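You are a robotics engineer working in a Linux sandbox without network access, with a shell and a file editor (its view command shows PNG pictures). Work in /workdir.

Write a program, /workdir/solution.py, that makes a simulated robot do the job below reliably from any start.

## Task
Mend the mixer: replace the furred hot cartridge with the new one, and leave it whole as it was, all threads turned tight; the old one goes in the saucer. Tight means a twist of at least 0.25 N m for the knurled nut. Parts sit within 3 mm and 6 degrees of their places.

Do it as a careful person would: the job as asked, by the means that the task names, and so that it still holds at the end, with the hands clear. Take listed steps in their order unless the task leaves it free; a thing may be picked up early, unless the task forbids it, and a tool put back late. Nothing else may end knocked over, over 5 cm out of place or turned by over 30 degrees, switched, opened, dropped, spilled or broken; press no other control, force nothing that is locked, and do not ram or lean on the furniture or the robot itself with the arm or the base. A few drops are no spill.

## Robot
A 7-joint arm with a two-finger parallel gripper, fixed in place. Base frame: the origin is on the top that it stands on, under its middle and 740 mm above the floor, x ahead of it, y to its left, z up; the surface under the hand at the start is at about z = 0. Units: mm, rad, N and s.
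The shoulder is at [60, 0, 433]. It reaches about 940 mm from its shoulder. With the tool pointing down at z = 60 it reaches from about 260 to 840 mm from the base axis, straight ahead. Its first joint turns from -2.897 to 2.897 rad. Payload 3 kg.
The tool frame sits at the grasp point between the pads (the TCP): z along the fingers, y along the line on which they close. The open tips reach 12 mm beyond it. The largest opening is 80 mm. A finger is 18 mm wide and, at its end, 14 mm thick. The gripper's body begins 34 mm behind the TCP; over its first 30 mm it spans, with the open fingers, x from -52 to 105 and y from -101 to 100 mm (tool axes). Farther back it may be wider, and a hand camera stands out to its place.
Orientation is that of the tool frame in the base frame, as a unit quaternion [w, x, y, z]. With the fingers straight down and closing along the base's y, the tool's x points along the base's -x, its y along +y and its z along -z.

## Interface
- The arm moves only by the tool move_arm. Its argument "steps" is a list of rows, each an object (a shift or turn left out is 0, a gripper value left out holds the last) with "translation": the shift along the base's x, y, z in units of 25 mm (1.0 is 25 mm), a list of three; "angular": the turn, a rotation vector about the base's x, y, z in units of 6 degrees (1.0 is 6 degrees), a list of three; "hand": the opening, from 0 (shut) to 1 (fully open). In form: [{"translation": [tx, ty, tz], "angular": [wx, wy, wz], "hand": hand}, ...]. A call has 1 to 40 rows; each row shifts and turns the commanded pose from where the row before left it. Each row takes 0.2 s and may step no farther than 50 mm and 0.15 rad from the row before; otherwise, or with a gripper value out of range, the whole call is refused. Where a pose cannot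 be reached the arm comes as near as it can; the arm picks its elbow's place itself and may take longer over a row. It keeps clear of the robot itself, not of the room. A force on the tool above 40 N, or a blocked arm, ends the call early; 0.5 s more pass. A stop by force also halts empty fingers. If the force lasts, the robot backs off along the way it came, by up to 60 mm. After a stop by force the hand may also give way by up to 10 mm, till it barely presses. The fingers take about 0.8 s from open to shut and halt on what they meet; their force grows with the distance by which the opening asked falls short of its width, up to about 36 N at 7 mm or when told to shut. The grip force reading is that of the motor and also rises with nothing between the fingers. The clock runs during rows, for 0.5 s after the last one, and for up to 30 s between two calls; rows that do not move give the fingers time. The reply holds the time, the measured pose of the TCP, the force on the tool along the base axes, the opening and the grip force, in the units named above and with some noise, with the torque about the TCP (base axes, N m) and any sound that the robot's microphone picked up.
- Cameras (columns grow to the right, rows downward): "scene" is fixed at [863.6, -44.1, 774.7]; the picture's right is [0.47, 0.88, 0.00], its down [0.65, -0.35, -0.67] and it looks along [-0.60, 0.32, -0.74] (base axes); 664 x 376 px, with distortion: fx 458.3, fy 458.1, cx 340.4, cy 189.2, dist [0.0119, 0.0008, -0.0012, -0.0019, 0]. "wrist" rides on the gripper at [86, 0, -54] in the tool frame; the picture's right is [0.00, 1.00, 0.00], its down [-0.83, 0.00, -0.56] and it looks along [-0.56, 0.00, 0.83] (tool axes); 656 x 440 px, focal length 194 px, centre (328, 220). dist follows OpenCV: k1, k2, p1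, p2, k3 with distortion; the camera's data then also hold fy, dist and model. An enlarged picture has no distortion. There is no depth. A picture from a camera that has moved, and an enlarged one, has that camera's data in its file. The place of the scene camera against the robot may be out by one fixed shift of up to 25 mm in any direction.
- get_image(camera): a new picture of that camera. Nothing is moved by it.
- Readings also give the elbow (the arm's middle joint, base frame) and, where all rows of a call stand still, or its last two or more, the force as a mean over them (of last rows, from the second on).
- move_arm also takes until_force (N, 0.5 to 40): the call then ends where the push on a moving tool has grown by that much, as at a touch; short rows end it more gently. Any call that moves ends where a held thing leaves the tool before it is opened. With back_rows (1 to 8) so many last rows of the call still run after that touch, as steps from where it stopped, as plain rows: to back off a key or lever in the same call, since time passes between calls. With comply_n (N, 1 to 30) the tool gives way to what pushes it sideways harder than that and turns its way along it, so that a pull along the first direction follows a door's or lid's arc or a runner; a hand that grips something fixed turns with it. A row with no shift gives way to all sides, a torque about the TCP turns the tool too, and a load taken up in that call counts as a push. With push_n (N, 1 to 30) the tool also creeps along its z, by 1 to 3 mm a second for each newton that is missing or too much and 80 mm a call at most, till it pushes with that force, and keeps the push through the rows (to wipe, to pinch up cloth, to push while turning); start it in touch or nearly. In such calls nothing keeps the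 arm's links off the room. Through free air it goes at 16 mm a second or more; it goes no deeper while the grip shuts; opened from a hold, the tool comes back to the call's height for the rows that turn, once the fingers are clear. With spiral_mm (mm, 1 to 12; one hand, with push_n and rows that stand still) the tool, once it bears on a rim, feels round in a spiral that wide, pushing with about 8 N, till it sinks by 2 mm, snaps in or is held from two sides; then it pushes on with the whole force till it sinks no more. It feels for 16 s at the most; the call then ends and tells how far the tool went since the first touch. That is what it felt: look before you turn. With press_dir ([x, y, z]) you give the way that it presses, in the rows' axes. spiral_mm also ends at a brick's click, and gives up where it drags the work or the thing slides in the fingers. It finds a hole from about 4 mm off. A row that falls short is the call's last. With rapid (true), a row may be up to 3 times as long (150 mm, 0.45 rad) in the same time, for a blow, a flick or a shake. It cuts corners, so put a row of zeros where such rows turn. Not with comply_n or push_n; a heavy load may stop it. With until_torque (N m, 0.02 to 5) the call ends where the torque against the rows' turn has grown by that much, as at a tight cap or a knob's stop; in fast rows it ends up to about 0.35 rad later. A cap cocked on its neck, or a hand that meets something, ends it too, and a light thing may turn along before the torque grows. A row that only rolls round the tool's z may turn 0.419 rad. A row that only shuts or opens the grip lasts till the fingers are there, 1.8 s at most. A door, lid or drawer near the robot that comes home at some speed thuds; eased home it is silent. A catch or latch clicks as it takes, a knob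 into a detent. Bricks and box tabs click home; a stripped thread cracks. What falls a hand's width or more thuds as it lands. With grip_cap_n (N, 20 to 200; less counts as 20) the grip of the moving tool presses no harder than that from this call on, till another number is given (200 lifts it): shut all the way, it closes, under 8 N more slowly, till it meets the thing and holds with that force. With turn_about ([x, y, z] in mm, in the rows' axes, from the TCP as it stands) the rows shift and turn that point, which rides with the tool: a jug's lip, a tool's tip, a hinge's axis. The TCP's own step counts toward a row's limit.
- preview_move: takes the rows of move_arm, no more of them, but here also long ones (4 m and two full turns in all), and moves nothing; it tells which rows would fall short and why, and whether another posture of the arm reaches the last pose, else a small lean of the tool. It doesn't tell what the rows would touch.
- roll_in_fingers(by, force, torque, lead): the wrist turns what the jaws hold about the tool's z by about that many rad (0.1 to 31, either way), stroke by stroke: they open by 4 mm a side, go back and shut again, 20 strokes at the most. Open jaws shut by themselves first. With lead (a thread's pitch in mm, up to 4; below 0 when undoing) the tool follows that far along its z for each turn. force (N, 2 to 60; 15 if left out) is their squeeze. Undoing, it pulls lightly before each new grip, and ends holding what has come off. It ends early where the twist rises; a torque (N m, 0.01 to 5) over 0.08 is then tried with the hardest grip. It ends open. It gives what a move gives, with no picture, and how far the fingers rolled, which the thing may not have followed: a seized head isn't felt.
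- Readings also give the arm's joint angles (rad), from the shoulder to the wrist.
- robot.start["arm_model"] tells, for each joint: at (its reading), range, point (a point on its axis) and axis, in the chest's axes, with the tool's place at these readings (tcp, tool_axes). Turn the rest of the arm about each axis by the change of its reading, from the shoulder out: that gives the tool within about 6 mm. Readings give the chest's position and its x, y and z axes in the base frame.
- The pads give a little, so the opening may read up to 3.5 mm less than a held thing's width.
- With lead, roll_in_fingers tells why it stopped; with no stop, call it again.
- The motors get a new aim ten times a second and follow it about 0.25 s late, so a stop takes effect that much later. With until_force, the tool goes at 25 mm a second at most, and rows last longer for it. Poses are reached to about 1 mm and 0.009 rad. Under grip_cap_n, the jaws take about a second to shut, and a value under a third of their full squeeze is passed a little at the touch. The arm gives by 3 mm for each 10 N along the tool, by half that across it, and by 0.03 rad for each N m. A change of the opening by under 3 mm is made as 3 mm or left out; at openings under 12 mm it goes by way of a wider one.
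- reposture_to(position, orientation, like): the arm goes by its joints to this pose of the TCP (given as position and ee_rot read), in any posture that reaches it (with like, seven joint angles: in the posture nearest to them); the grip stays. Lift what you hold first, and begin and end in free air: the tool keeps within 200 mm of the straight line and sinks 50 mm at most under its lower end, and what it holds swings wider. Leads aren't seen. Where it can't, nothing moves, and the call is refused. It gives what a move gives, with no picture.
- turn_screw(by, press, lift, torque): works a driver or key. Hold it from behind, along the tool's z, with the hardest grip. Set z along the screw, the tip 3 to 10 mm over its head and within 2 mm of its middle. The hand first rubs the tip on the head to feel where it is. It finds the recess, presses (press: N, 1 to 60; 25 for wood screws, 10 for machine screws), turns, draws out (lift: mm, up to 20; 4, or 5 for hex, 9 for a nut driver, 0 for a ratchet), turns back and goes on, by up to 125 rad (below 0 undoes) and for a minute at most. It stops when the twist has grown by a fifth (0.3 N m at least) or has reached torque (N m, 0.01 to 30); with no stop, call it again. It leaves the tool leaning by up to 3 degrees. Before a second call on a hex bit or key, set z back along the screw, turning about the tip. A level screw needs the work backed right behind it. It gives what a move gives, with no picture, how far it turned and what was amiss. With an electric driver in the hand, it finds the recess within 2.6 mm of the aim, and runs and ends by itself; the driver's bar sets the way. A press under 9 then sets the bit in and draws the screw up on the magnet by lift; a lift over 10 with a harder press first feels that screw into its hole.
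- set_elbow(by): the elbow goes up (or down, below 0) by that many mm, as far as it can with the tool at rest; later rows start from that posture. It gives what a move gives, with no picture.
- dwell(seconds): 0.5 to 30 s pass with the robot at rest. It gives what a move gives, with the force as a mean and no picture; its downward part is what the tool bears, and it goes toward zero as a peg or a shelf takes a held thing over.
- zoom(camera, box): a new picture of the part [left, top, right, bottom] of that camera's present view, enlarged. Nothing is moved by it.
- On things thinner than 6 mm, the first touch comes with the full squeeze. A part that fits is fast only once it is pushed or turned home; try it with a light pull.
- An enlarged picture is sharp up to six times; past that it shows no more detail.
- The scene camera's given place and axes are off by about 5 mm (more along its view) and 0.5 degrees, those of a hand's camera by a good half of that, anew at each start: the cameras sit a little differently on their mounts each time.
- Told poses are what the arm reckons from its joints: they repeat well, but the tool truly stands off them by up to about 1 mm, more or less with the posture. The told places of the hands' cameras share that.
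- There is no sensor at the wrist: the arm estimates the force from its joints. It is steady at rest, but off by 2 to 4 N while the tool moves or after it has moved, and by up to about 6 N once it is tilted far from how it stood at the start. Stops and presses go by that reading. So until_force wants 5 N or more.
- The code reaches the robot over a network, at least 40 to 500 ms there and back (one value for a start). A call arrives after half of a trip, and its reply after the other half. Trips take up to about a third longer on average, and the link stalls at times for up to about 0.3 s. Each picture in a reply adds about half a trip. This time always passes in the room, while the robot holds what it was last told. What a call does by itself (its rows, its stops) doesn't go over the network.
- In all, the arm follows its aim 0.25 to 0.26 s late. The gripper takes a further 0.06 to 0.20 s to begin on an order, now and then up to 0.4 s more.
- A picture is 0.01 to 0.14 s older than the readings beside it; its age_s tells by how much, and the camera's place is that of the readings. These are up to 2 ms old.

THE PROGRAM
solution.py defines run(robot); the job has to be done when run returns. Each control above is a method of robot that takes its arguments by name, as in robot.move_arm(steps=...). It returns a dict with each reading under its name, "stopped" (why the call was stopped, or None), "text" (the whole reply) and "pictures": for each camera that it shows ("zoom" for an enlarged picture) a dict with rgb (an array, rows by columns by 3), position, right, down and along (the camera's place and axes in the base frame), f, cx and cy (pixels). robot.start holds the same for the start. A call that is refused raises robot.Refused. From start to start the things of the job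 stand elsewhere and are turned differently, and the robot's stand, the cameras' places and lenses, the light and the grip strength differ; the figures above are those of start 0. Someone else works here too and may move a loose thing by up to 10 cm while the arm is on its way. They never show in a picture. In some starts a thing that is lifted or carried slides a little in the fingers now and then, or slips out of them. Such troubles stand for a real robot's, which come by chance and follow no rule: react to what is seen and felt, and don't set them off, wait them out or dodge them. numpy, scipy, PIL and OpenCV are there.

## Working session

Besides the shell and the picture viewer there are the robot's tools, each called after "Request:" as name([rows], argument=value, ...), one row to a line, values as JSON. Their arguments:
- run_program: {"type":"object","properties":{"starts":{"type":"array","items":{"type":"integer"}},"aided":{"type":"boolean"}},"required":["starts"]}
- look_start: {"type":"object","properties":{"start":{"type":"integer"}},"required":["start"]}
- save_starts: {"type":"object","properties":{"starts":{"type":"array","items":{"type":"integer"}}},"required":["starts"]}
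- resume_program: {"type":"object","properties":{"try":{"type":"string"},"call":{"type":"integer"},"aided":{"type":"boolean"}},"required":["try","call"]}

Start 0 reads:
time_s: 0.0
position: [438.9, 115.5, 381.8]
ee_rot: [0.0, 0.001, 1.0, 0.001]
wrist_force: [0.0, 0.0, 0.0]
ft_torque: [0.0, 0.0, 0.0]
opening: 80.0
gripper_force: 0.1
joint angles: [0.269, -0.401, 0.026, 2.623, 0.014, 0.918, 0.286]
elbow: [13.0, -11.2, 756.1]
chest position: [-0.1, 0.0, 433.1]
chest axes: [[1.0, -0.0004, 0.0], [0.0004, 1.0, 0.0], [0.0, 0.0, 1.0]]
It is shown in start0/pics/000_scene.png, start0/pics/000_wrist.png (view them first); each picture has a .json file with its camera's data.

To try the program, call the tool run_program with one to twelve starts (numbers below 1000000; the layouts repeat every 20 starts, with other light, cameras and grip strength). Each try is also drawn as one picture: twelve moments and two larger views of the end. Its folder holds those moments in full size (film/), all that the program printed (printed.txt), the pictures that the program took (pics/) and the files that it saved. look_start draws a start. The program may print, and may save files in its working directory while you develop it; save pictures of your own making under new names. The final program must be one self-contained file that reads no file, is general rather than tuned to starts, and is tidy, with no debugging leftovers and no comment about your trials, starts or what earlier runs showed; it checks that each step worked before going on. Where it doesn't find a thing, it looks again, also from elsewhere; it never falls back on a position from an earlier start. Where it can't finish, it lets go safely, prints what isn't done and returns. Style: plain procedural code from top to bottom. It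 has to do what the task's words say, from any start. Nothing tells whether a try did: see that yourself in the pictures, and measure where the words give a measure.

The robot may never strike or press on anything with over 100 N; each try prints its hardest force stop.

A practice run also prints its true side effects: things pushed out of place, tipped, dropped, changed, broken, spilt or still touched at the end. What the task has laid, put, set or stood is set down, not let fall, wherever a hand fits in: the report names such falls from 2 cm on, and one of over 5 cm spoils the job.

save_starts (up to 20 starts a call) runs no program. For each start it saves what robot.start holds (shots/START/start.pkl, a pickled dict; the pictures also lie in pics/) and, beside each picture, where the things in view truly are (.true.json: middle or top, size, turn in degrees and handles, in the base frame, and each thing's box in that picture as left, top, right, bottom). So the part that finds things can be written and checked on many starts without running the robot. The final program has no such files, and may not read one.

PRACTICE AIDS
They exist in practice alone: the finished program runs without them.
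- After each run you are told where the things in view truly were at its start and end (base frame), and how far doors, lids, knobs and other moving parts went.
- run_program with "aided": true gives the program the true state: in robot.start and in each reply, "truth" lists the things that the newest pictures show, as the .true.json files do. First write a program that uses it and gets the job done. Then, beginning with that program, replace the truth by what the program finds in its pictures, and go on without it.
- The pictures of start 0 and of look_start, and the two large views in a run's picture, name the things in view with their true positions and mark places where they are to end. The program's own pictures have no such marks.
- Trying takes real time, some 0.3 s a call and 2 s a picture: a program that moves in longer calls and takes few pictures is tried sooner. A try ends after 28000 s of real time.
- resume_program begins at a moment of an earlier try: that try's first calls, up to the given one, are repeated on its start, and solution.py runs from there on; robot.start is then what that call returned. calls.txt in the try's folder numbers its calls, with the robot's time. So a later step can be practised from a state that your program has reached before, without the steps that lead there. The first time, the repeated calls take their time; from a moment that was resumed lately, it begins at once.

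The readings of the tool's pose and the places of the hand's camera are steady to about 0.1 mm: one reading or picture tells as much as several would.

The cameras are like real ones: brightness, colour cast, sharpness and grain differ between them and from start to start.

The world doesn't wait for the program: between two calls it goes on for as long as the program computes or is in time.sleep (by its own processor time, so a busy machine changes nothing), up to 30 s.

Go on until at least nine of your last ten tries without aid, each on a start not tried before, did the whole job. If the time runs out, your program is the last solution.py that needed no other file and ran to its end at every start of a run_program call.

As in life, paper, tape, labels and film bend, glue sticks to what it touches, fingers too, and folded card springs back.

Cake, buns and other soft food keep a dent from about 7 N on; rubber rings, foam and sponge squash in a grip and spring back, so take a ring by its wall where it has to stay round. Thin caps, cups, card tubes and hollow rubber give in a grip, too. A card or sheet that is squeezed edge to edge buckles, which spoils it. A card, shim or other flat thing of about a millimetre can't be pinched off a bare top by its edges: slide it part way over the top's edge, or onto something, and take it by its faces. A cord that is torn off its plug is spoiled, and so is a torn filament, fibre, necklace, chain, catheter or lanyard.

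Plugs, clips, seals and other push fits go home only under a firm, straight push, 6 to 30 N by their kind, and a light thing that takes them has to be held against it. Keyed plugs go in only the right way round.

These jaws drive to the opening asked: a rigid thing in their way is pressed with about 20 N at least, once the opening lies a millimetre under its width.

```bash
cd /workdir && ls -laR . | head -50 && cat start0/pics/*.json; nproc; free -g; python3 -V
```

```text
.:
total 16
drwxr-xr-x  4 agent agent 4096 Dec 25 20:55 .
drwxr-xr-x 22 root  root  4096 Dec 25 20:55 ..
drwxr-xr-x  2 agent agent 4096 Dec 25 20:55 pics
drwxr-xr-x  3 agent agent 4096 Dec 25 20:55 start0

./pics:
total 8
drwxr-xr-x 2 agent agent 4096 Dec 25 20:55 .
drwxr-xr-x 4 agent agent 4096 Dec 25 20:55 ..

./start0:
total 12
drwxr-xr-x 3 agent agent 4096 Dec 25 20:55 .
drwxr-xr-x 4 agent agent 4096 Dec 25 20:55 ..
drwxr-xr-x 2 agent agent 4096 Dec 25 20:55 pics

./start0/pics:
total 740
drwxr-xr-x 2 agent agent   4096 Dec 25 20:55 .
drwxr-xr-x 3 agent agent   4096 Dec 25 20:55 ..
-rw-r--r-- 1 agent agent    271 Jan  1  1970 000_scene.json
-rw-r--r-- 1 agent agent 340725 Jan  1  1970 000_scene.png
-rw-r--r-- 1 agent agent    192 Jan  1  1970 000_wrist.json
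-rw-r--r-- 1 agent agent 396652 Jan  1  1970 000_wrist.png
{"position": [863.6, -44.1, 774.7], "right": [0.4673, 0.8841, 0.0], "down": [0.653, -0.3452, -0.6742], "along": [-0.596, 0.3151, -0.7386], "f": 458.3, "cx": 340.4, "cy": 189.2, "fy": 458.1, "dist": [0.0119, 0.0008, -0.0012, -0.0019, 0], "model": "radial", "age_s": 0.104}{"position": [353.0, 115.9, 436.0], "right": [0.0037, 1.0, 0.0029], "down": [0.8259, -0.0046, 0.5639], "along": [0.5639, 0.0003, -0.8259], "f": 193.6, "cx": 328.0, "cy": 220.0, "age_s": 0.016}2
               total        used        free      shared  buff/cache   available
Mem:               3           0           3           0           0           3
Swap:              0           0           0
Python 3.13.15
```

View /workdir/start0/pics/000_scene.png

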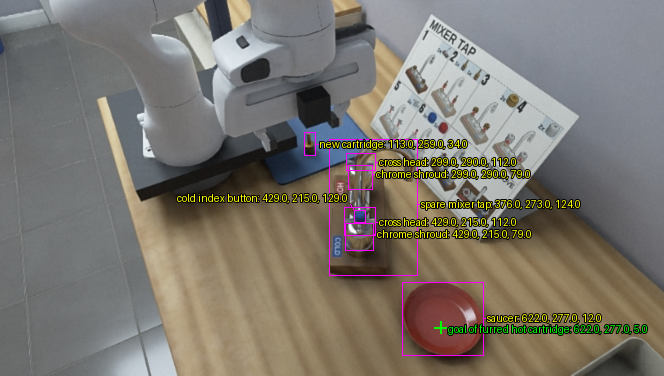

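View /workdir/start0/pics/000_wrist.png

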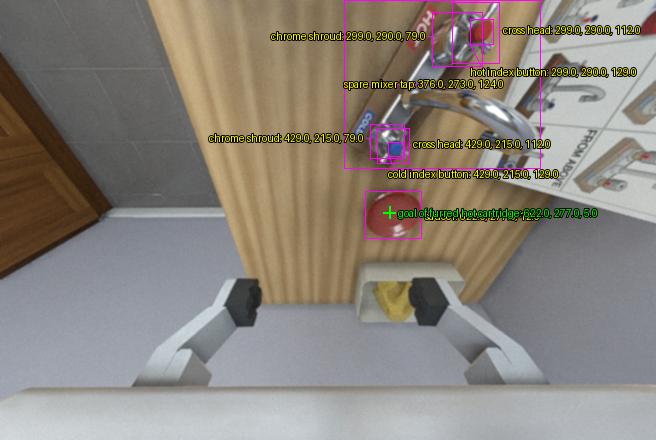

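Request:
save_starts(starts=[0,1,2,3,4,5,6,7,8,9,10,11,12,13,14,15,16,17,18,19])

```text
shots/0: start.pkl, pics/000_scene.true.json, pics/000_wrist.true.json
shots/1: start.pkl, pics/000_scene.true.json, pics/000_wrist.true.json
shots/2: start.pkl, pics/000_scene.true.json, pics/000_wrist.true.json
shots/3: start.pkl, pics/000_scene.true.json, pics/000_wrist.true.json
shots/4: start.pkl, pics/000_scene.true.json, pics/000_wrist.true.json
shots/5: start.pkl, pics/000_scene.true.json, pics/000_wrist.true.json
shots/6: start.pkl, pics/000_scene.true.json, pics/000_wrist.true.json
shots/7: start.pkl, pics/000_scene.true.json, pics/000_wrist.true.json
shots/8: start.pkl, pics/000_scene.true.json, pics/000_wrist.true.json
shots/9: start.pkl, pics/000_scene.true.json, pics/000_wrist.true.json
shots/10: start.pkl, pics/000_scene.true.json, pics/000_wrist.true.json
shots/11: start.pkl, pics/000_scene.true.json, pics/000_wrist.true.json
shots/12: start.pkl, pics/000_scene.true.json, pics/000_wrist.true.json
shots/13: start.pkl, pics/000_scene.true.json, pics/000_wrist.true.json
shots/14: start.pkl, pics/000_scene.true.json, pics/000_wrist.true.json
shots/15: start.pkl, pics/000_scene.true.json, pics/000_wrist.true.json
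shots/16: start.pkl, pics/000_scene.true.json, pics/000_wrist.true.json
shots/17: start.pkl, pics/000_scene.true.json, pics/000_wrist.true.json
shots/18: start.pkl, pics/000_scene.true.json, pics/000_wrist.true.json
shots/19: start.pkl, pics/000_scene.true.json, pics/000_wrist.true.json
```

```bash
cd /workdir && ls -R shots/0 && cat shots/0/pics/*.true.json && python3 -c "
import pickle
d=pickle.load(open('shots/0/start.pkl','rb'))
for k,v in d.items():
    if k=='pictures':
        for c,p in v.items(): print(c,{a:(b if a!='rgb' else b.shape) for a,b in p.items()})
    else: print(k,v)
"
```

```text
shots/0:
pics
start.pkl

shots/0/pics:
000_scene.json
000_scene.png
000_scene.true.json
000_wrist.json
000_wrist.png
000_wrist.true.json
{"time_s": 0.0, "things": [{"name": "spare mixer tap", "centre": [376.0, 273.0, 124.0], "size": [240.0, 158.0, 248.0], "yaw": -30.0, "tilt": 0, "foot_top_z": [0.0, 248.0], "box": [329, 139, 417, 275]}, {"name": "new cartridge", "centre": [113.0, 259.0, 34.0], "size": [24.0, 24.0, 60.0], "yaw": 0.0, "tilt": 0, "foot_top_z": [4.0, 64.0], "box": [304, 132, 315, 155]}, {"name": "chrome shroud", "centre": [299.0, 290.0, 79.0], "size": [50.0, 50.0, 42.0], "yaw": -30.0, "tilt": 0, "foot_top_z": [58.0, 100.0], "box": [348, 165, 372, 189]}, {"name": "cross head", "centre": [299.0, 290.0, 112.0], "size": [58.0, 58.0, 24.0], "yaw": -30.0, "tilt": 0, "foot_top_z": [100.0, 124.0], "box": [346, 153, 375, 170]}, {"name": "chrome shroud", "centre": [429.0, 215.0, 79.0], "size": [50.0, 50.0, 42.0], "yaw": -30.0, "tilt": 0, "foot_top_z": [58.0, 100.0], "box": [345, 223, 373, 250]}, {"name": "cross head", "centre": [429.0, 215.0, 112.0], "size": [58.0, 58.0, 24.0], "yaw": -30.0, "tilt": 0, "foot_top_z": [100.0, 124.0], "box": [344, 207, 375, 235]}, {"name":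 "hot index button", "centre": [299.0, 290.0, 129.0], "size": [19.0, 19.0, 13.0], "yaw": -30.0, "tilt": 0, "foot_top_z": [123.0, 136.0]}, {"name": "cold index button", "centre": [429.0, 215.0, 129.0], "size": [19.0, 19.0, 13.0], "yaw": -30.0, "tilt": 0, "foot_top_z": [123.0, 136.0], "box": [354, 210, 365, 222]}, {"name": "mixer scrap", "top": [622.0, 277.0, 5.0], "size": [78.0, 78.0], "yaw": -2.0}, {"name": "saucer", "centre": [622.0, 277.0, 12.0], "size": [140.0, 136.0, 24.0], "yaw": -2.0, "tilt": 0, "foot_top_z": [0.0, 24.0], "box": [402, 282, 483, 355]}]}{"time_s": 0.0, "things": [{"name": "spare mixer tap", "centre": [376.0, 273.0, 124.0], "size": [240.0, 158.0, 248.0], "yaw": -30.0, "tilt": 0, "foot_top_z": [0.0, 248.0], "box": [344, 0, 540, 168]}, {"name": "new cartridge", "centre": [113.0, 259.0, 34.0], "size": [24.0, 24.0, 60.0], "yaw": 0.0, "tilt": 0, "foot_top_z": [4.0, 64.0]}, {"name": "chrome shroud", "centre": [299.0, 290.0, 79.0], "size": [50.0, 50.0, 42.0], "yaw": -30.0, "tilt": 0, "foot_top_z": [58.0, 100.0], "box": [432, 12, 482, 66]}, {"name": "cross head", "centre": [299.0, 290.0, 112.0], "size": [58.0, 58.0, 24.0], "yaw": -30.0, "tilt": 0, "foot_top_z": [100.0, 124.0], "box": [452, 2, 499, 63]}, {"name": "chrome shroud", "centre": [429.0, 215.0, 79.0], "size": [50.0, 50.0, 42.0], "yaw": -30.0, "tilt": 0, "foot_top_z": [58.0, 100.0], "box": [370, 124, 404, 158]}, {"name": "cross head", "centre": [429.0, 215.0, 112.0], "size": [58.0, 58.0, 24.0], "yaw": -30.0, "tilt": 0, "foot_top_z": [100.0, 124.0], "box": [377, 128, 409, 163]}, {"name": "hot index button", "centre": [299.0, 290.0, 129.0], "size": [19.0, 19.0, 13.0], "yaw": -30.0, "tilt": 0, "foot_top_z": [123.0, 136.0], "box": [470, 19, 493, 44]}, {"name": "cold index button", "centre": [429.0, 215.0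, 129.0], "size": [19.0, 19.0, 13.0], "yaw": -30.0, "tilt": 0, "foot_top_z": [123.0, 136.0], "box": [388, 142, 403, 156]}, {"name": "mixer scrap", "top": [622.0, 277.0, 5.0], "size": [78.0, 78.0], "yaw": -2.0}, {"name": "saucer", "centre": [622.0, 277.0, 12.0], "size": [140.0, 136.0, 24.0], "yaw": -2.0, "tilt": 0, "foot_top_z": [0.0, 24.0], "box": [365, 191, 421, 238]}]}stopped None
text time_s: 0.0
position: [438.9, 115.5, 381.8]
ee_rot: [0.0, 0.001, 1.0, 0.001]
wrist_force: [0.0, 0.0, 0.0]
ft_torque: [0.0, 0.0, 0.0]
opening: 80.0
gripper_force: 0.1
joint angles: [0.269, -0.401, 0.026, 2.623, 0.014, 0.918, 0.286]
elbow: [13.0, -11.2, 756.1]
chest position: [-0.1, 0.0, 433.1]
chest axes: [[1.0, -0.0004, 0.0], [0.0004, 1.0, 0.0], [0.0, 0.0, 1.0]]
time_s 0.0
position [438.9, 115.5, 381.8]
ee_rot [0.0, 0.001, 1.0, 0.001]
wrist_force [0.0, 0.0, 0.0]
ft_torque [0.0, 0.0, 0.0]
opening 80.0
gripper_force 0.1
joint angles [0.269, -0.401, 0.026, 2.623, 0.014, 0.918, 0.286]
elbow [13.0, -11.2, 756.1]
chest position [-0.1, 0.0, 433.1]
chest axes [[1.0, -0.0004, 0.0], [0.0004, 1.0, 0.0], [0.0, 0.0, 1.0]]
scene {'position': array([863.6, -44.1, 774.7]), 'right': array([0.4673, 0.8841, 0.    ]), 'down': array([ 0.653 , -0.3452, -0.6742]), 'along': array([-0.596 ,  0.3151, -0.7386]), 'f': 458.3, 'cx': 340.4, 'cy': 189.2, 'fy': 458.1, 'dist': array([ 0.0119,  0.0008, -0.0012, -0.0019,  0.    ]), 'model': 'radial', 'age_s': 0.104, 'rgb': (376, 664, 3)}
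wrist {'position': array([353. , 115.9, 436. ]), 'right': array([0.0037, 1.    , 0.0029]), 'down': array([ 0.8259, -0.0046,  0.5639]), 'along': array([ 5.639e-01,  3.000e-04, -8.259e-01]), 'f': 193.6, 'cx': 328.0, 'cy': 220.0, 'age_s': 0.016, 'rgb': (440, 656, 3)}
arm_model {'at': [0.2693, -0.40177, 0.0267, 2.6241, 0.01466, 0.91804, 0.28693], 'range': [[-2.86234, 2.86234], [-1.72788, 1.72788], [-2.86234, 2.86234], [0.10472, 3.03687], [-2.86234, 2.86234], [-0.57596, 3.12414], [-3.64774, 2.07694]], 'point': [[60.0, 0.0, 0.0], [60.0, 0.0, 0.0], [-59.1, -32.9, 290.9], [13.5, -10.6, 323.1], [354.1, 90.7, 155.8], [354.1, 90.7, 155.8], [438.6, 115.6, 48.9]], 'axis': [[0.0, 0.0, 1.0], [-0.266, 0.964, 0.0], [-0.377, -0.104, 0.9204], [-0.2895, 0.9571, -0.0104], [0.7629, 0.2242, -0.6064], [-0.2811, 0.9597, 0.0012], [0.0008, 0.0015, -1.0]], 'slides': [False, False, False, False, False, False, False], 'tcp': [438.7, 115.7, -51.1], 'tool_axes': [[-1.0, 0.002, -0.0008], [0.002, 1.0, 0.0015], [0.0008, 0.0015, -1.0]]}
```

```bash
cd /workdir && mkdir -p tmp && python3 -c "
import pickle,json,numpy as np,cv2
ims=[];ws=[]
for s in range(20):
    d=pickle.load(open(f'shots/{s}/start.pkl','rb'))
    t=json.load(open(f'shots/{s}/pics/000_scene.true.json'))['things']
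    print(s,d['position'],d['pictures']['scene']['position'],d['pictures']['scene']['rgb'].shape,d['pictures']['wrist']['rgb'].shape,d['pictures']['wrist']['f'], d['chest position'])
    for x in t:
        if x['name'] in('mixer scrap','chrome shroud','cold index button'): continue
        print('    ',x['name'],x.get('centre'),x['size'],x['yaw'],'box' in x)
    im=cv2.resize(d['pictures']['scene']['rgb'],(664,376)).copy();cv2.putText(im,str(s),(5,25),0,1,(255,255,0),2);ims.append(im)
    im=cv2.resize(d['pictures']['wrist']['rgb'],(656,440)).copy();cv2.putText(im,str(s),(5,25),0,1,(255,255,0),2);ws.append(im)
for k in range(2):
    a=ims[k*10:k*10+10]+[np.zeros_like(ims[0])]*2
    cv2.imwrite(f'tmp/sc{k}.png',np.vstack([np.hstack(a[i*3:i*3+3]) for i in range(4)])[:,:,::-1])
    a=ws[k*10:k*10+10]+[np.zeros_like(ws[0])]*2
    cv2.imwrite(f'tmp/wr{k}.png',np.vstack([np.hstack(a[i*3:i*3+3]) for i in range(4)])[:,:,::-1])
"
```

```text
0 [438.9, 115.5, 381.8] [863.6 -44.1 774.7] (376, 664, 3) (440, 656, 3) 193.6 [-0.1, 0.0, 433.1]
     spare mixer tap [376.0, 273.0, 124.0] [240.0, 158.0, 248.0] -30.0 True
     new cartridge [113.0, 259.0, 34.0] [24.0, 24.0, 60.0] 0.0 True
     cross head [299.0, 290.0, 112.0] [58.0, 58.0, 24.0] -30.0 True
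     cross head [429.0, 215.0, 112.0] [58.0, 58.0, 24.0] -30.0 True
     hot index button [299.0, 290.0, 129.0] [19.0, 19.0, 13.0] -30.0 False
     saucer [622.0, 277.0, 12.0] [140.0, 136.0, 24.0] -2.0 True
1 [465.4, 311.2, 320.7] [770.3 563.9 871.4] (376, 664, 3) (440, 656, 3) 193.6 [0.1, 0.1, 433.0]
     spare mixer tap [236.0, 476.0, 124.0] [240.0, 158.0, 248.0] 76.0 True
     new cartridge [-33.0, 358.0, 34.0] [24.0, 24.0, 60.0] 48.0 True
     cross head [240.0, 398.0, 112.0] [58.0, 58.0, 24.0] 76.0 True
     cross head [278.0, 543.0, 112.0] [58.0, 58.0, 24.0] 76.0 True
     hot index button [240.0, 398.0, 129.0] [19.0, 19.0, 13.0] 76.0 True
2 [420.5, 242.8, 391.7] [ 981.4 -336.5  615.9] (376, 664, 3) (440, 656, 3) 193.6 [-0.0, -0.1, 433.1]
     spare mixer tap [507.0, 197.0, 124.0] [240.0, 158.0, 248.0] -29.0 True
     new cartridge [229.0, 246.0, 34.0] [24.0, 24.0, 60.0] 3.0 True
     cross head [430.0, 213.0, 112.0] [58.0, 58.0, 24.0] -29.0 True
     cross head [561.0, 139.0, 112.0] [58.0, 58.0, 24.0] -29.0 True
     hot index button [430.0, 213.0, 129.0] [19.0, 19.0, 13.0] -29.0 True
     mixer tap leaflet [489.0, 550.0, 133.0] [420.0, 193.0, 265.0] -2.0 True
3 [184.7, 448.6, 334.8] [ 115.  -104.6  853.3] (376, 664, 3) (440, 656, 3) 193.6 [-0.1, 0.1, 433.0]
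     spare mixer tap [521.0, 330.0, 124.0] [240.0, 158.0, 248.0] -8.0 True
     new cartridge [253.0, 243.0, 34.0] [24.0, 24.0, 60.0] -8.0 True
     cross head [443.0, 317.0, 112.0] [58.0, 58.0, 24.0] -8.0 True
     cross head [591.0, 296.0, 112.0] [58.0, 58.0, 24.0] -8.0 True
     hot index button [443.0, 317.0, 129.0] [19.0, 19.0, 13.0] -8.0 True
     blue parts tray [206.0, 269.0, 5.0] [240.0, 260.0, 9.0] -8.0 True
     mixer tap leaflet [461.0, 545.0, 133.0] [420.0, 193.0, 265.0] 1.0 True
4 [3.2, 558.9, 368.0] [711.5 648.1 805.4] (376, 664, 3) (440, 656, 3) 193.6 [-0.1, -0.2, 433.0]
     spare mixer tap [88.0, 565.0, 124.0] [240.0, 158.0, 248.0] 81.0 True
     new cartridge [-85.0, 336.0, 34.0] [24.0, 24.0, 60.0] 39.0 True
     cross head [100.0, 487.0, 112.0] [58.0, 58.0, 24.0] 81.0 True
     cross head [124.0, 635.0, 112.0] [58.0, 58.0, 24.0] 81.0 True
     hot index button [100.0, 487.0, 129.0] [19.0, 19.0, 13.0] 81.0 True
     mixer tap leaflet [-138.0, 719.0, 133.0] [420.0, 193.0, 265.0] 42.0 True
5 [332.9, 367.2, 396.8] [979.2  20.5 797.5] (376, 664, 3) (440, 656, 3) 193.6 [0.1, -0.1, 433.0]
     spare mixer tap [473.0, 341.0, 124.0] [240.0, 158.0, 248.0] -15.0 True
     new cartridge [190.0, 283.0, 34.0] [24.0, 24.0, 60.0] -10.0 True
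     cross head [394.0, 337.0, 112.0] [58.0, 58.0, 24.0] -15.0 True
     cross head [539.0, 298.0, 112.0] [58.0, 58.0, 24.0] -15.0 True
     hot index button [394.0, 337.0, 129.0] [19.0, 19.0, 13.0] -15.0 True
     mixer tap leaflet [411.0, 583.0, 133.0] [420.0, 193.0, 265.0] 2.0 True
     blue parts tray [144.0, 311.0, 5.0] [240.0, 260.0, 9.0] -10.0 True
6 [384.3, 295.5, 293.1] [1025.2 -263.2  722.6] (376, 664, 3) (440, 656, 3) 193.6 [-0.0, -0.0, 432.9]
     spare mixer tap [549.0, 132.0, 124.0] [240.0, 158.0, 248.0] 9.0 True
     new cartridge [252.0, 258.0, 34.0] [24.0, 24.0, 60.0] 2.0 True
     cross head [478.0, 97.0, 112.0] [58.0, 58.0, 24.0] 9.0 True
     cross head [627.0, 120.0, 112.0] [58.0, 58.0, 24.0] 9.0 True
     hot index button [478.0, 97.0, 129.0] [19.0, 19.0, 13.0] 9.0 True
     blue parts tray [201.0, 276.0, 5.0] [240.0, 260.0, 9.0] 2.0 True
     mixer tap leaflet [584.0, 536.0, 133.0] [420.0, 193.0, 265.0] 5.0 True
7 [286.1, 456.5, 379.1] [ 308.7 -370.2  517.6] (376, 664, 3) (440, 656, 3) 193.6 [-0.1, -0.0, 433.1]
     spare mixer tap [196.0, 355.0, 124.0] [240.0, 158.0, 248.0] 52.0 True
     cross head [169.0, 282.0, 112.0] [58.0, 58.0, 24.0] 52.0 True
     cross head [261.0, 400.0, 112.0] [58.0, 58.0, 24.0] 52.0 True
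     hot index button [169.0, 282.0, 129.0] [19.0, 19.0, 13.0] 52.0 True
     saucer [289.0, 618.0, 12.0] [140.0, 136.0, 24.0] 21.0 True
8 [480.7, -66.3, 323.7] [-100.6   92.2  702.1] (376, 664, 3) (440, 656, 3) 193.6 [-0.1, 0.1, 433.0]
     spare mixer tap [586.0, 196.0, 124.0] [240.0, 158.0, 248.0] -27.0 True
     new cartridge [281.0, 315.0, 34.0] [24.0, 24.0, 60.0] 10.0 True
     cross head [508.0, 208.0, 112.0] [58.0, 58.0, 24.0] -27.0 True
     cross head [643.0, 141.0, 112.0] [58.0, 58.0, 24.0] -27.0 True
     hot index button [508.0, 208.0, 129.0] [19.0, 19.0, 13.0] -27.0 True
9 [476.8, 11.7, 367.7] [-705.7    5.1  688.9] (376, 664, 3) (440, 656, 3) 193.6 [-0.0, -0.0, 433.1]
     spare mixer tap [404.0, 139.0, 124.0] [240.0, 158.0, 248.0] -38.0 True
     cross head [330.0, 166.0, 112.0] [58.0, 58.0, 24.0] -38.0 True
     cross head [448.0, 74.0, 112.0] [58.0, 58.0, 24.0] -38.0 True
     hot index button [330.0, 166.0, 129.0] [19.0, 19.0, 13.0] -38.0 True
10 [332.1, 442.6, 376.7] [879.5 456.8 659.6] (376, 664, 3) (440, 656, 3) 193.6 [0.0, 0.0, 433.0]
     spare mixer tap [252.0, 483.0, 124.0] [240.0, 158.0, 248.0] 46.0 True
     new cartridge [-13.0, 347.0, 34.0] [24.0, 24.0, 60.0] 57.0 True
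     cross head [217.0, 413.0, 112.0] [58.0, 58.0, 24.0] 46.0 True
     cross head [322.0, 520.0, 112.0] [58.0, 58.0, 24.0] 46.0 True
     hot index button [217.0, 413.0, 129.0] [19.0, 19.0, 13.0] 46.0 True
11 [484.9, -9.0, 340.6] [ 562.1 -748.5  761. ] (376, 664, 3) (440, 656, 3) 193.6 [-0.0, 0.0, 433.0]
     spare mixer tap [540.0, -122.0, 124.0] [240.0, 158.0, 248.0] -51.0 True
     new cartridge [313.0, 16.0, 34.0] [24.0, 24.0, 60.0] -50.0 True
     cross head [475.0, -78.0, 112.0] [58.0, 58.0, 24.0] -51.0 True
     cross head [569.0, -195.0, 112.0] [58.0, 58.0, 24.0] -51.0 True
     hot index button [475.0, -78.0, 129.0] [19.0, 19.0, 13.0] -51.0 True
     mixer tap leaflet [649.0, 95.0, 133.0] [420.0, 193.0, 265.0] -49.0 True
     blue parts tray [296.0, 67.0, 5.0] [240.0, 260.0, 9.0] -50.0 True
12 [149.6, 446.3, 296.6] [1012.7  -15.8  839.8] (376, 664, 3) (440, 656, 3) 193.6 [-0.1, 0.0, 433.0]
     spare mixer tap [504.0, 285.0, 124.0] [240.0, 158.0, 248.0] 17.0 True
     new cartridge [253.0, 271.0, 34.0] [24.0, 24.0, 60.0] 7.0 True
     cross head [439.0, 240.0, 112.0] [58.0, 58.0, 24.0] 17.0 True
     cross head [583.0, 284.0, 112.0] [58.0, 58.0, 24.0] 17.0 True
     hot index button [439.0, 240.0, 129.0] [19.0, 19.0, 13.0] 17.0 True
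     blue parts tray [201.0, 285.0, 5.0] [240.0, 260.0, 9.0] 7.0 True
     mixer tap leaflet [518.0, 558.0, 133.0] [420.0, 193.0, 265.0] 4.0 True
13 [-79.7, 478.8, 382.8] [712.8 673.3 891.4] (376, 664, 3) (440, 656, 3) 193.6 [0.0, 0.0, 433.1]
     spare mixer tap [248.0, 537.0, 124.0] [240.0, 158.0, 248.0] 47.0 True
     new cartridge [-7.0, 366.0, 34.0] [24.0, 24.0, 60.0] 45.0 True
     cross head [214.0, 466.0, 112.0] [58.0, 58.0, 24.0] 47.0 True
     cross head [316.0, 576.0, 112.0] [58.0, 58.0, 24.0] 47.0 True
     hot index button [214.0, 466.0, 129.0] [19.0, 19.0, 13.0] 47.0 True
     mixer tap leaflet [-87.0, 678.0, 133.0] [420.0, 193.0, 265.0] 43.0 True
     blue parts tray [-56.0, 345.0, 5.0] [240.0, 260.0, 9.0] 45.0 True
14 [392.4, -155.8, 382.3] [ 990.  -235.9  801.6] (376, 664, 3) (440, 656, 3) 193.6 [-0.0, 0.0, 433.0]
     spare mixer tap [512.0, 212.0, 124.0] [240.0, 158.0, 248.0] -30.0 True
     new cartridge [228.0, 245.0, 34.0] [24.0, 24.0, 60.0] 6.0 True
     cross head [435.0, 228.0, 112.0] [58.0, 58.0, 24.0] -30.0 True
     cross head [566.0, 154.0, 112.0] [58.0, 58.0, 24.0] -30.0 True
     hot index button [435.0, 228.0, 129.0] [19.0, 19.0, 13.0] -30.0 True
15 [302.5, 451.2, 328.4] [905.9 172.9 782.9] (376, 664, 3) (440, 656, 3) 193.6 [-0.2, 0.1, 432.9]
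     spare mixer tap [379.0, 324.0, 124.0] [240.0, 158.0, 248.0] -37.0 True
     new cartridge [94.0, 305.0, 34.0] [24.0, 24.0, 60.0] 7.0 True
     cross head [304.0, 349.0, 112.0] [58.0, 58.0, 24.0] -37.0 True
     cross head [425.0, 260.0, 112.0] [58.0, 58.0, 24.0] -37.0 True
     hot index button [304.0, 349.0, 129.0] [19.0, 19.0, 13.0] -37.0 True
     mixer tap leaflet [321.0, 603.0, 133.0] [420.0, 193.0, 265.0] 5.0 True
     blue parts tray [42.0, 319.0, 5.0] [240.0, 260.0, 9.0] 7.0 True
16 [470.3, 93.9, 293.4] [ 997.9 -265.4  696.7] (376, 664, 3) (440, 656, 3) 193.6 [0.1, -0.1, 433.0]
     spare mixer tap [569.0, 220.0, 124.0] [240.0, 158.0, 248.0] 23.0 True
     new cartridge [289.0, 251.0, 34.0] [24.0, 24.0, 60.0] 12.0 True
     cross head [510.0, 169.0, 112.0] [58.0, 58.0, 24.0] 23.0 True
     cross head [648.0, 227.0, 112.0] [58.0, 58.0, 24.0] 23.0 True
     hot index button [510.0, 169.0, 129.0] [19.0, 19.0, 13.0] 23.0 True
     blue parts tray [236.0, 260.0, 5.0] [240.0, 260.0, 9.0] 12.0 True
17 [457.1, 302.7, 386.8] [ 976.  -108.7  735. ] (376, 664, 3) (440, 656, 3) 193.6 [-0.1, -0.1, 432.8]
     spare mixer tap [497.0, 313.0, 124.0] [240.0, 158.0, 248.0] -8.0 True
     new cartridge [210.0, 279.0, 34.0] [24.0, 24.0, 60.0] -5.0 True
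     cross head [419.0, 300.0, 112.0] [58.0, 58.0, 24.0] -8.0 True
     cross head [567.0, 278.0, 112.0] [58.0, 58.0, 24.0] -8.0 True
     hot index button [419.0, 300.0, 129.0] [19.0, 19.0, 13.0] -8.0 True
     mixer tap leaflet [432.0, 595.0, 133.0] [420.0, 193.0, 265.0] 6.0 True
18 [154.0, 396.4, 343.9] [ 903.2 -193.1  731.1] (376, 664, 3) (440, 656, 3) 193.6 [0.1, -0.0, 433.0]
     spare mixer tap [364.0, 224.0, 124.0] [240.0, 158.0, 248.0] -45.0 True
     new cartridge [79.0, 317.0, 34.0] [24.0, 24.0, 60.0] 12.0 True
     cross head [295.0, 261.0, 112.0] [58.0, 58.0, 24.0] -45.0 True
     cross head [400.0, 154.0, 112.0] [58.0, 58.0, 24.0] -45.0 True
     hot index button [295.0, 261.0, 129.0] [19.0, 19.0, 13.0] -45.0 True
     blue parts tray [26.0, 326.0, 5.0] [240.0, 260.0, 9.0] 12.0 True
     mixer tap leaflet [422.0, 602.0, 133.0] [420.0, 193.0, 265.0] -2.0 True
19 [279.8, 443.9, 325.8] [840.5 -60.3 845.6] (376, 664, 3) (440, 656, 3) 193.6 [0.1, -0.1, 433.0]
     spare mixer tap [421.0, 199.0, 124.0] [240.0, 158.0, 248.0] -15.0 True
     new cartridge [118.0, 270.0, 34.0] [24.0, 24.0, 60.0] -4.0 True
     cross head [342.0, 195.0, 112.0] [58.0, 58.0, 24.0] -15.0 True
     cross head [487.0, 156.0, 112.0] [58.0, 58.0, 24.0] -15.0 True
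     hot index button [342.0, 195.0, 129.0] [19.0, 19.0, 13.0] -15.0 True
     mixer tap leaflet [471.0, 509.0, 133.0] [420.0, 193.0, 265.0] 11.0 True
     blue parts tray [69.0, 293.0, 5.0] [240.0, 260.0, 9.0] -4.0 True
```

View /workdir/tmp/sc0.png

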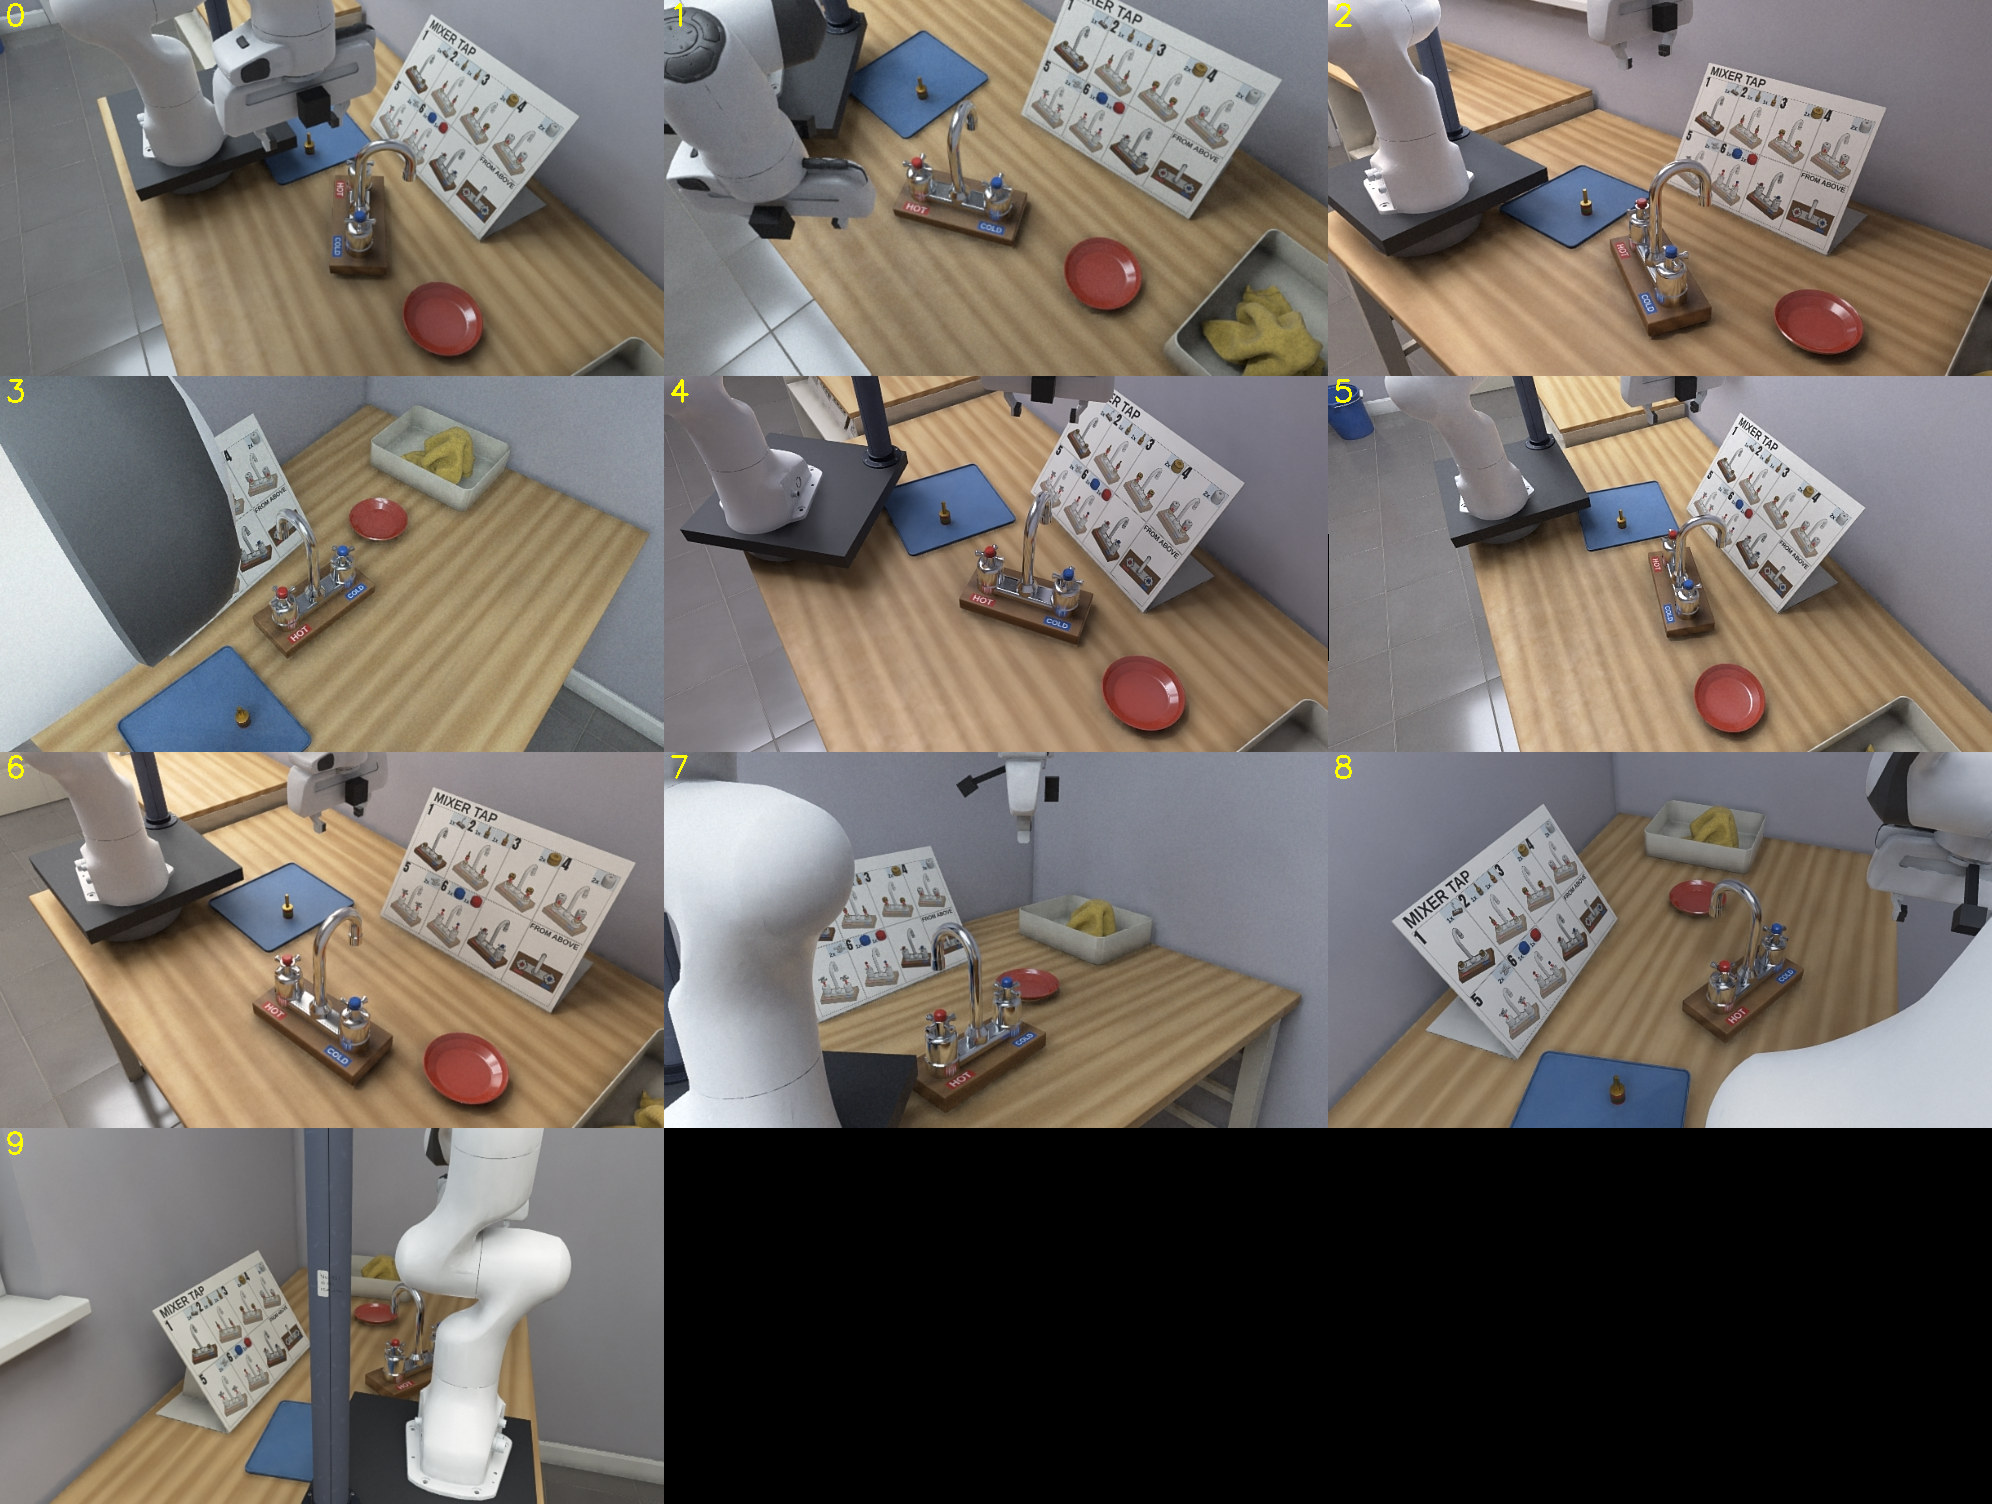

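View /workdir/tmp/sc1.png

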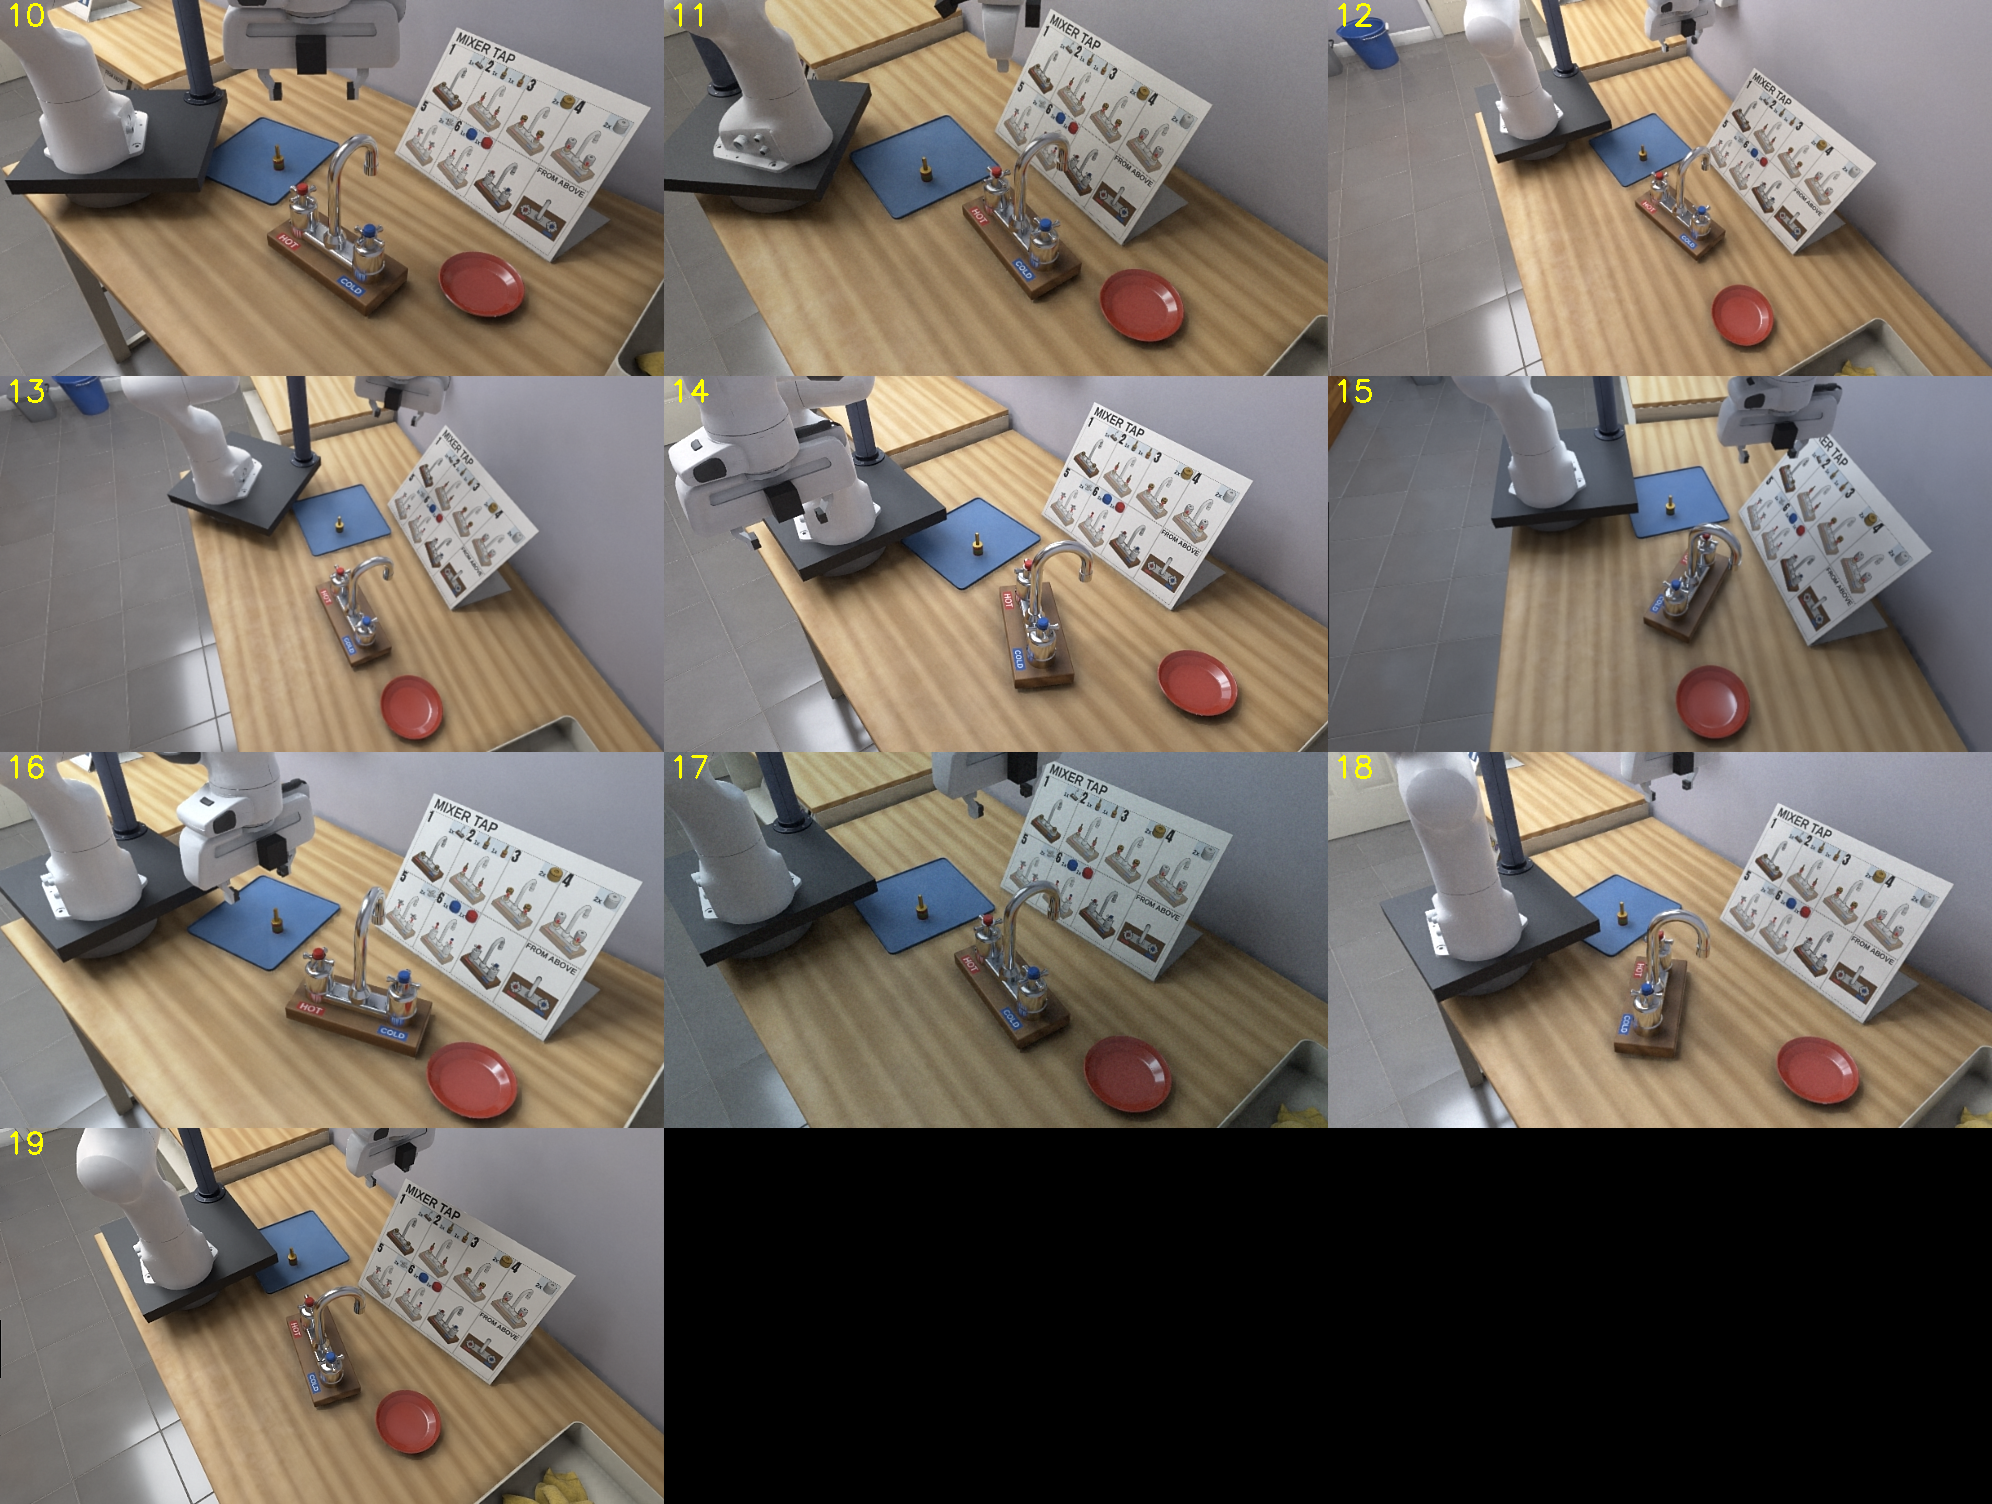

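```bash
cd /workdir && cat > solution.py <<'E'
import numpy as np
def run(robot):
    print(robot.start.get('truth'))
    for b in ([370,40,650,300],[400,60,520,160],[470,70,590,170],[530,100,650,210],[380,130,500,230],[450,170,590,280],[270,120,450,310],[280,180,360,260],[245,140,310,195]):
        r=robot.zoom(camera='scene',box=b)
        print(r['text'], {k:(v if k!='rgb' else v.shape) for k,v in r['pictures']['zoom'].items()})
E
```

```text
(no output)
```

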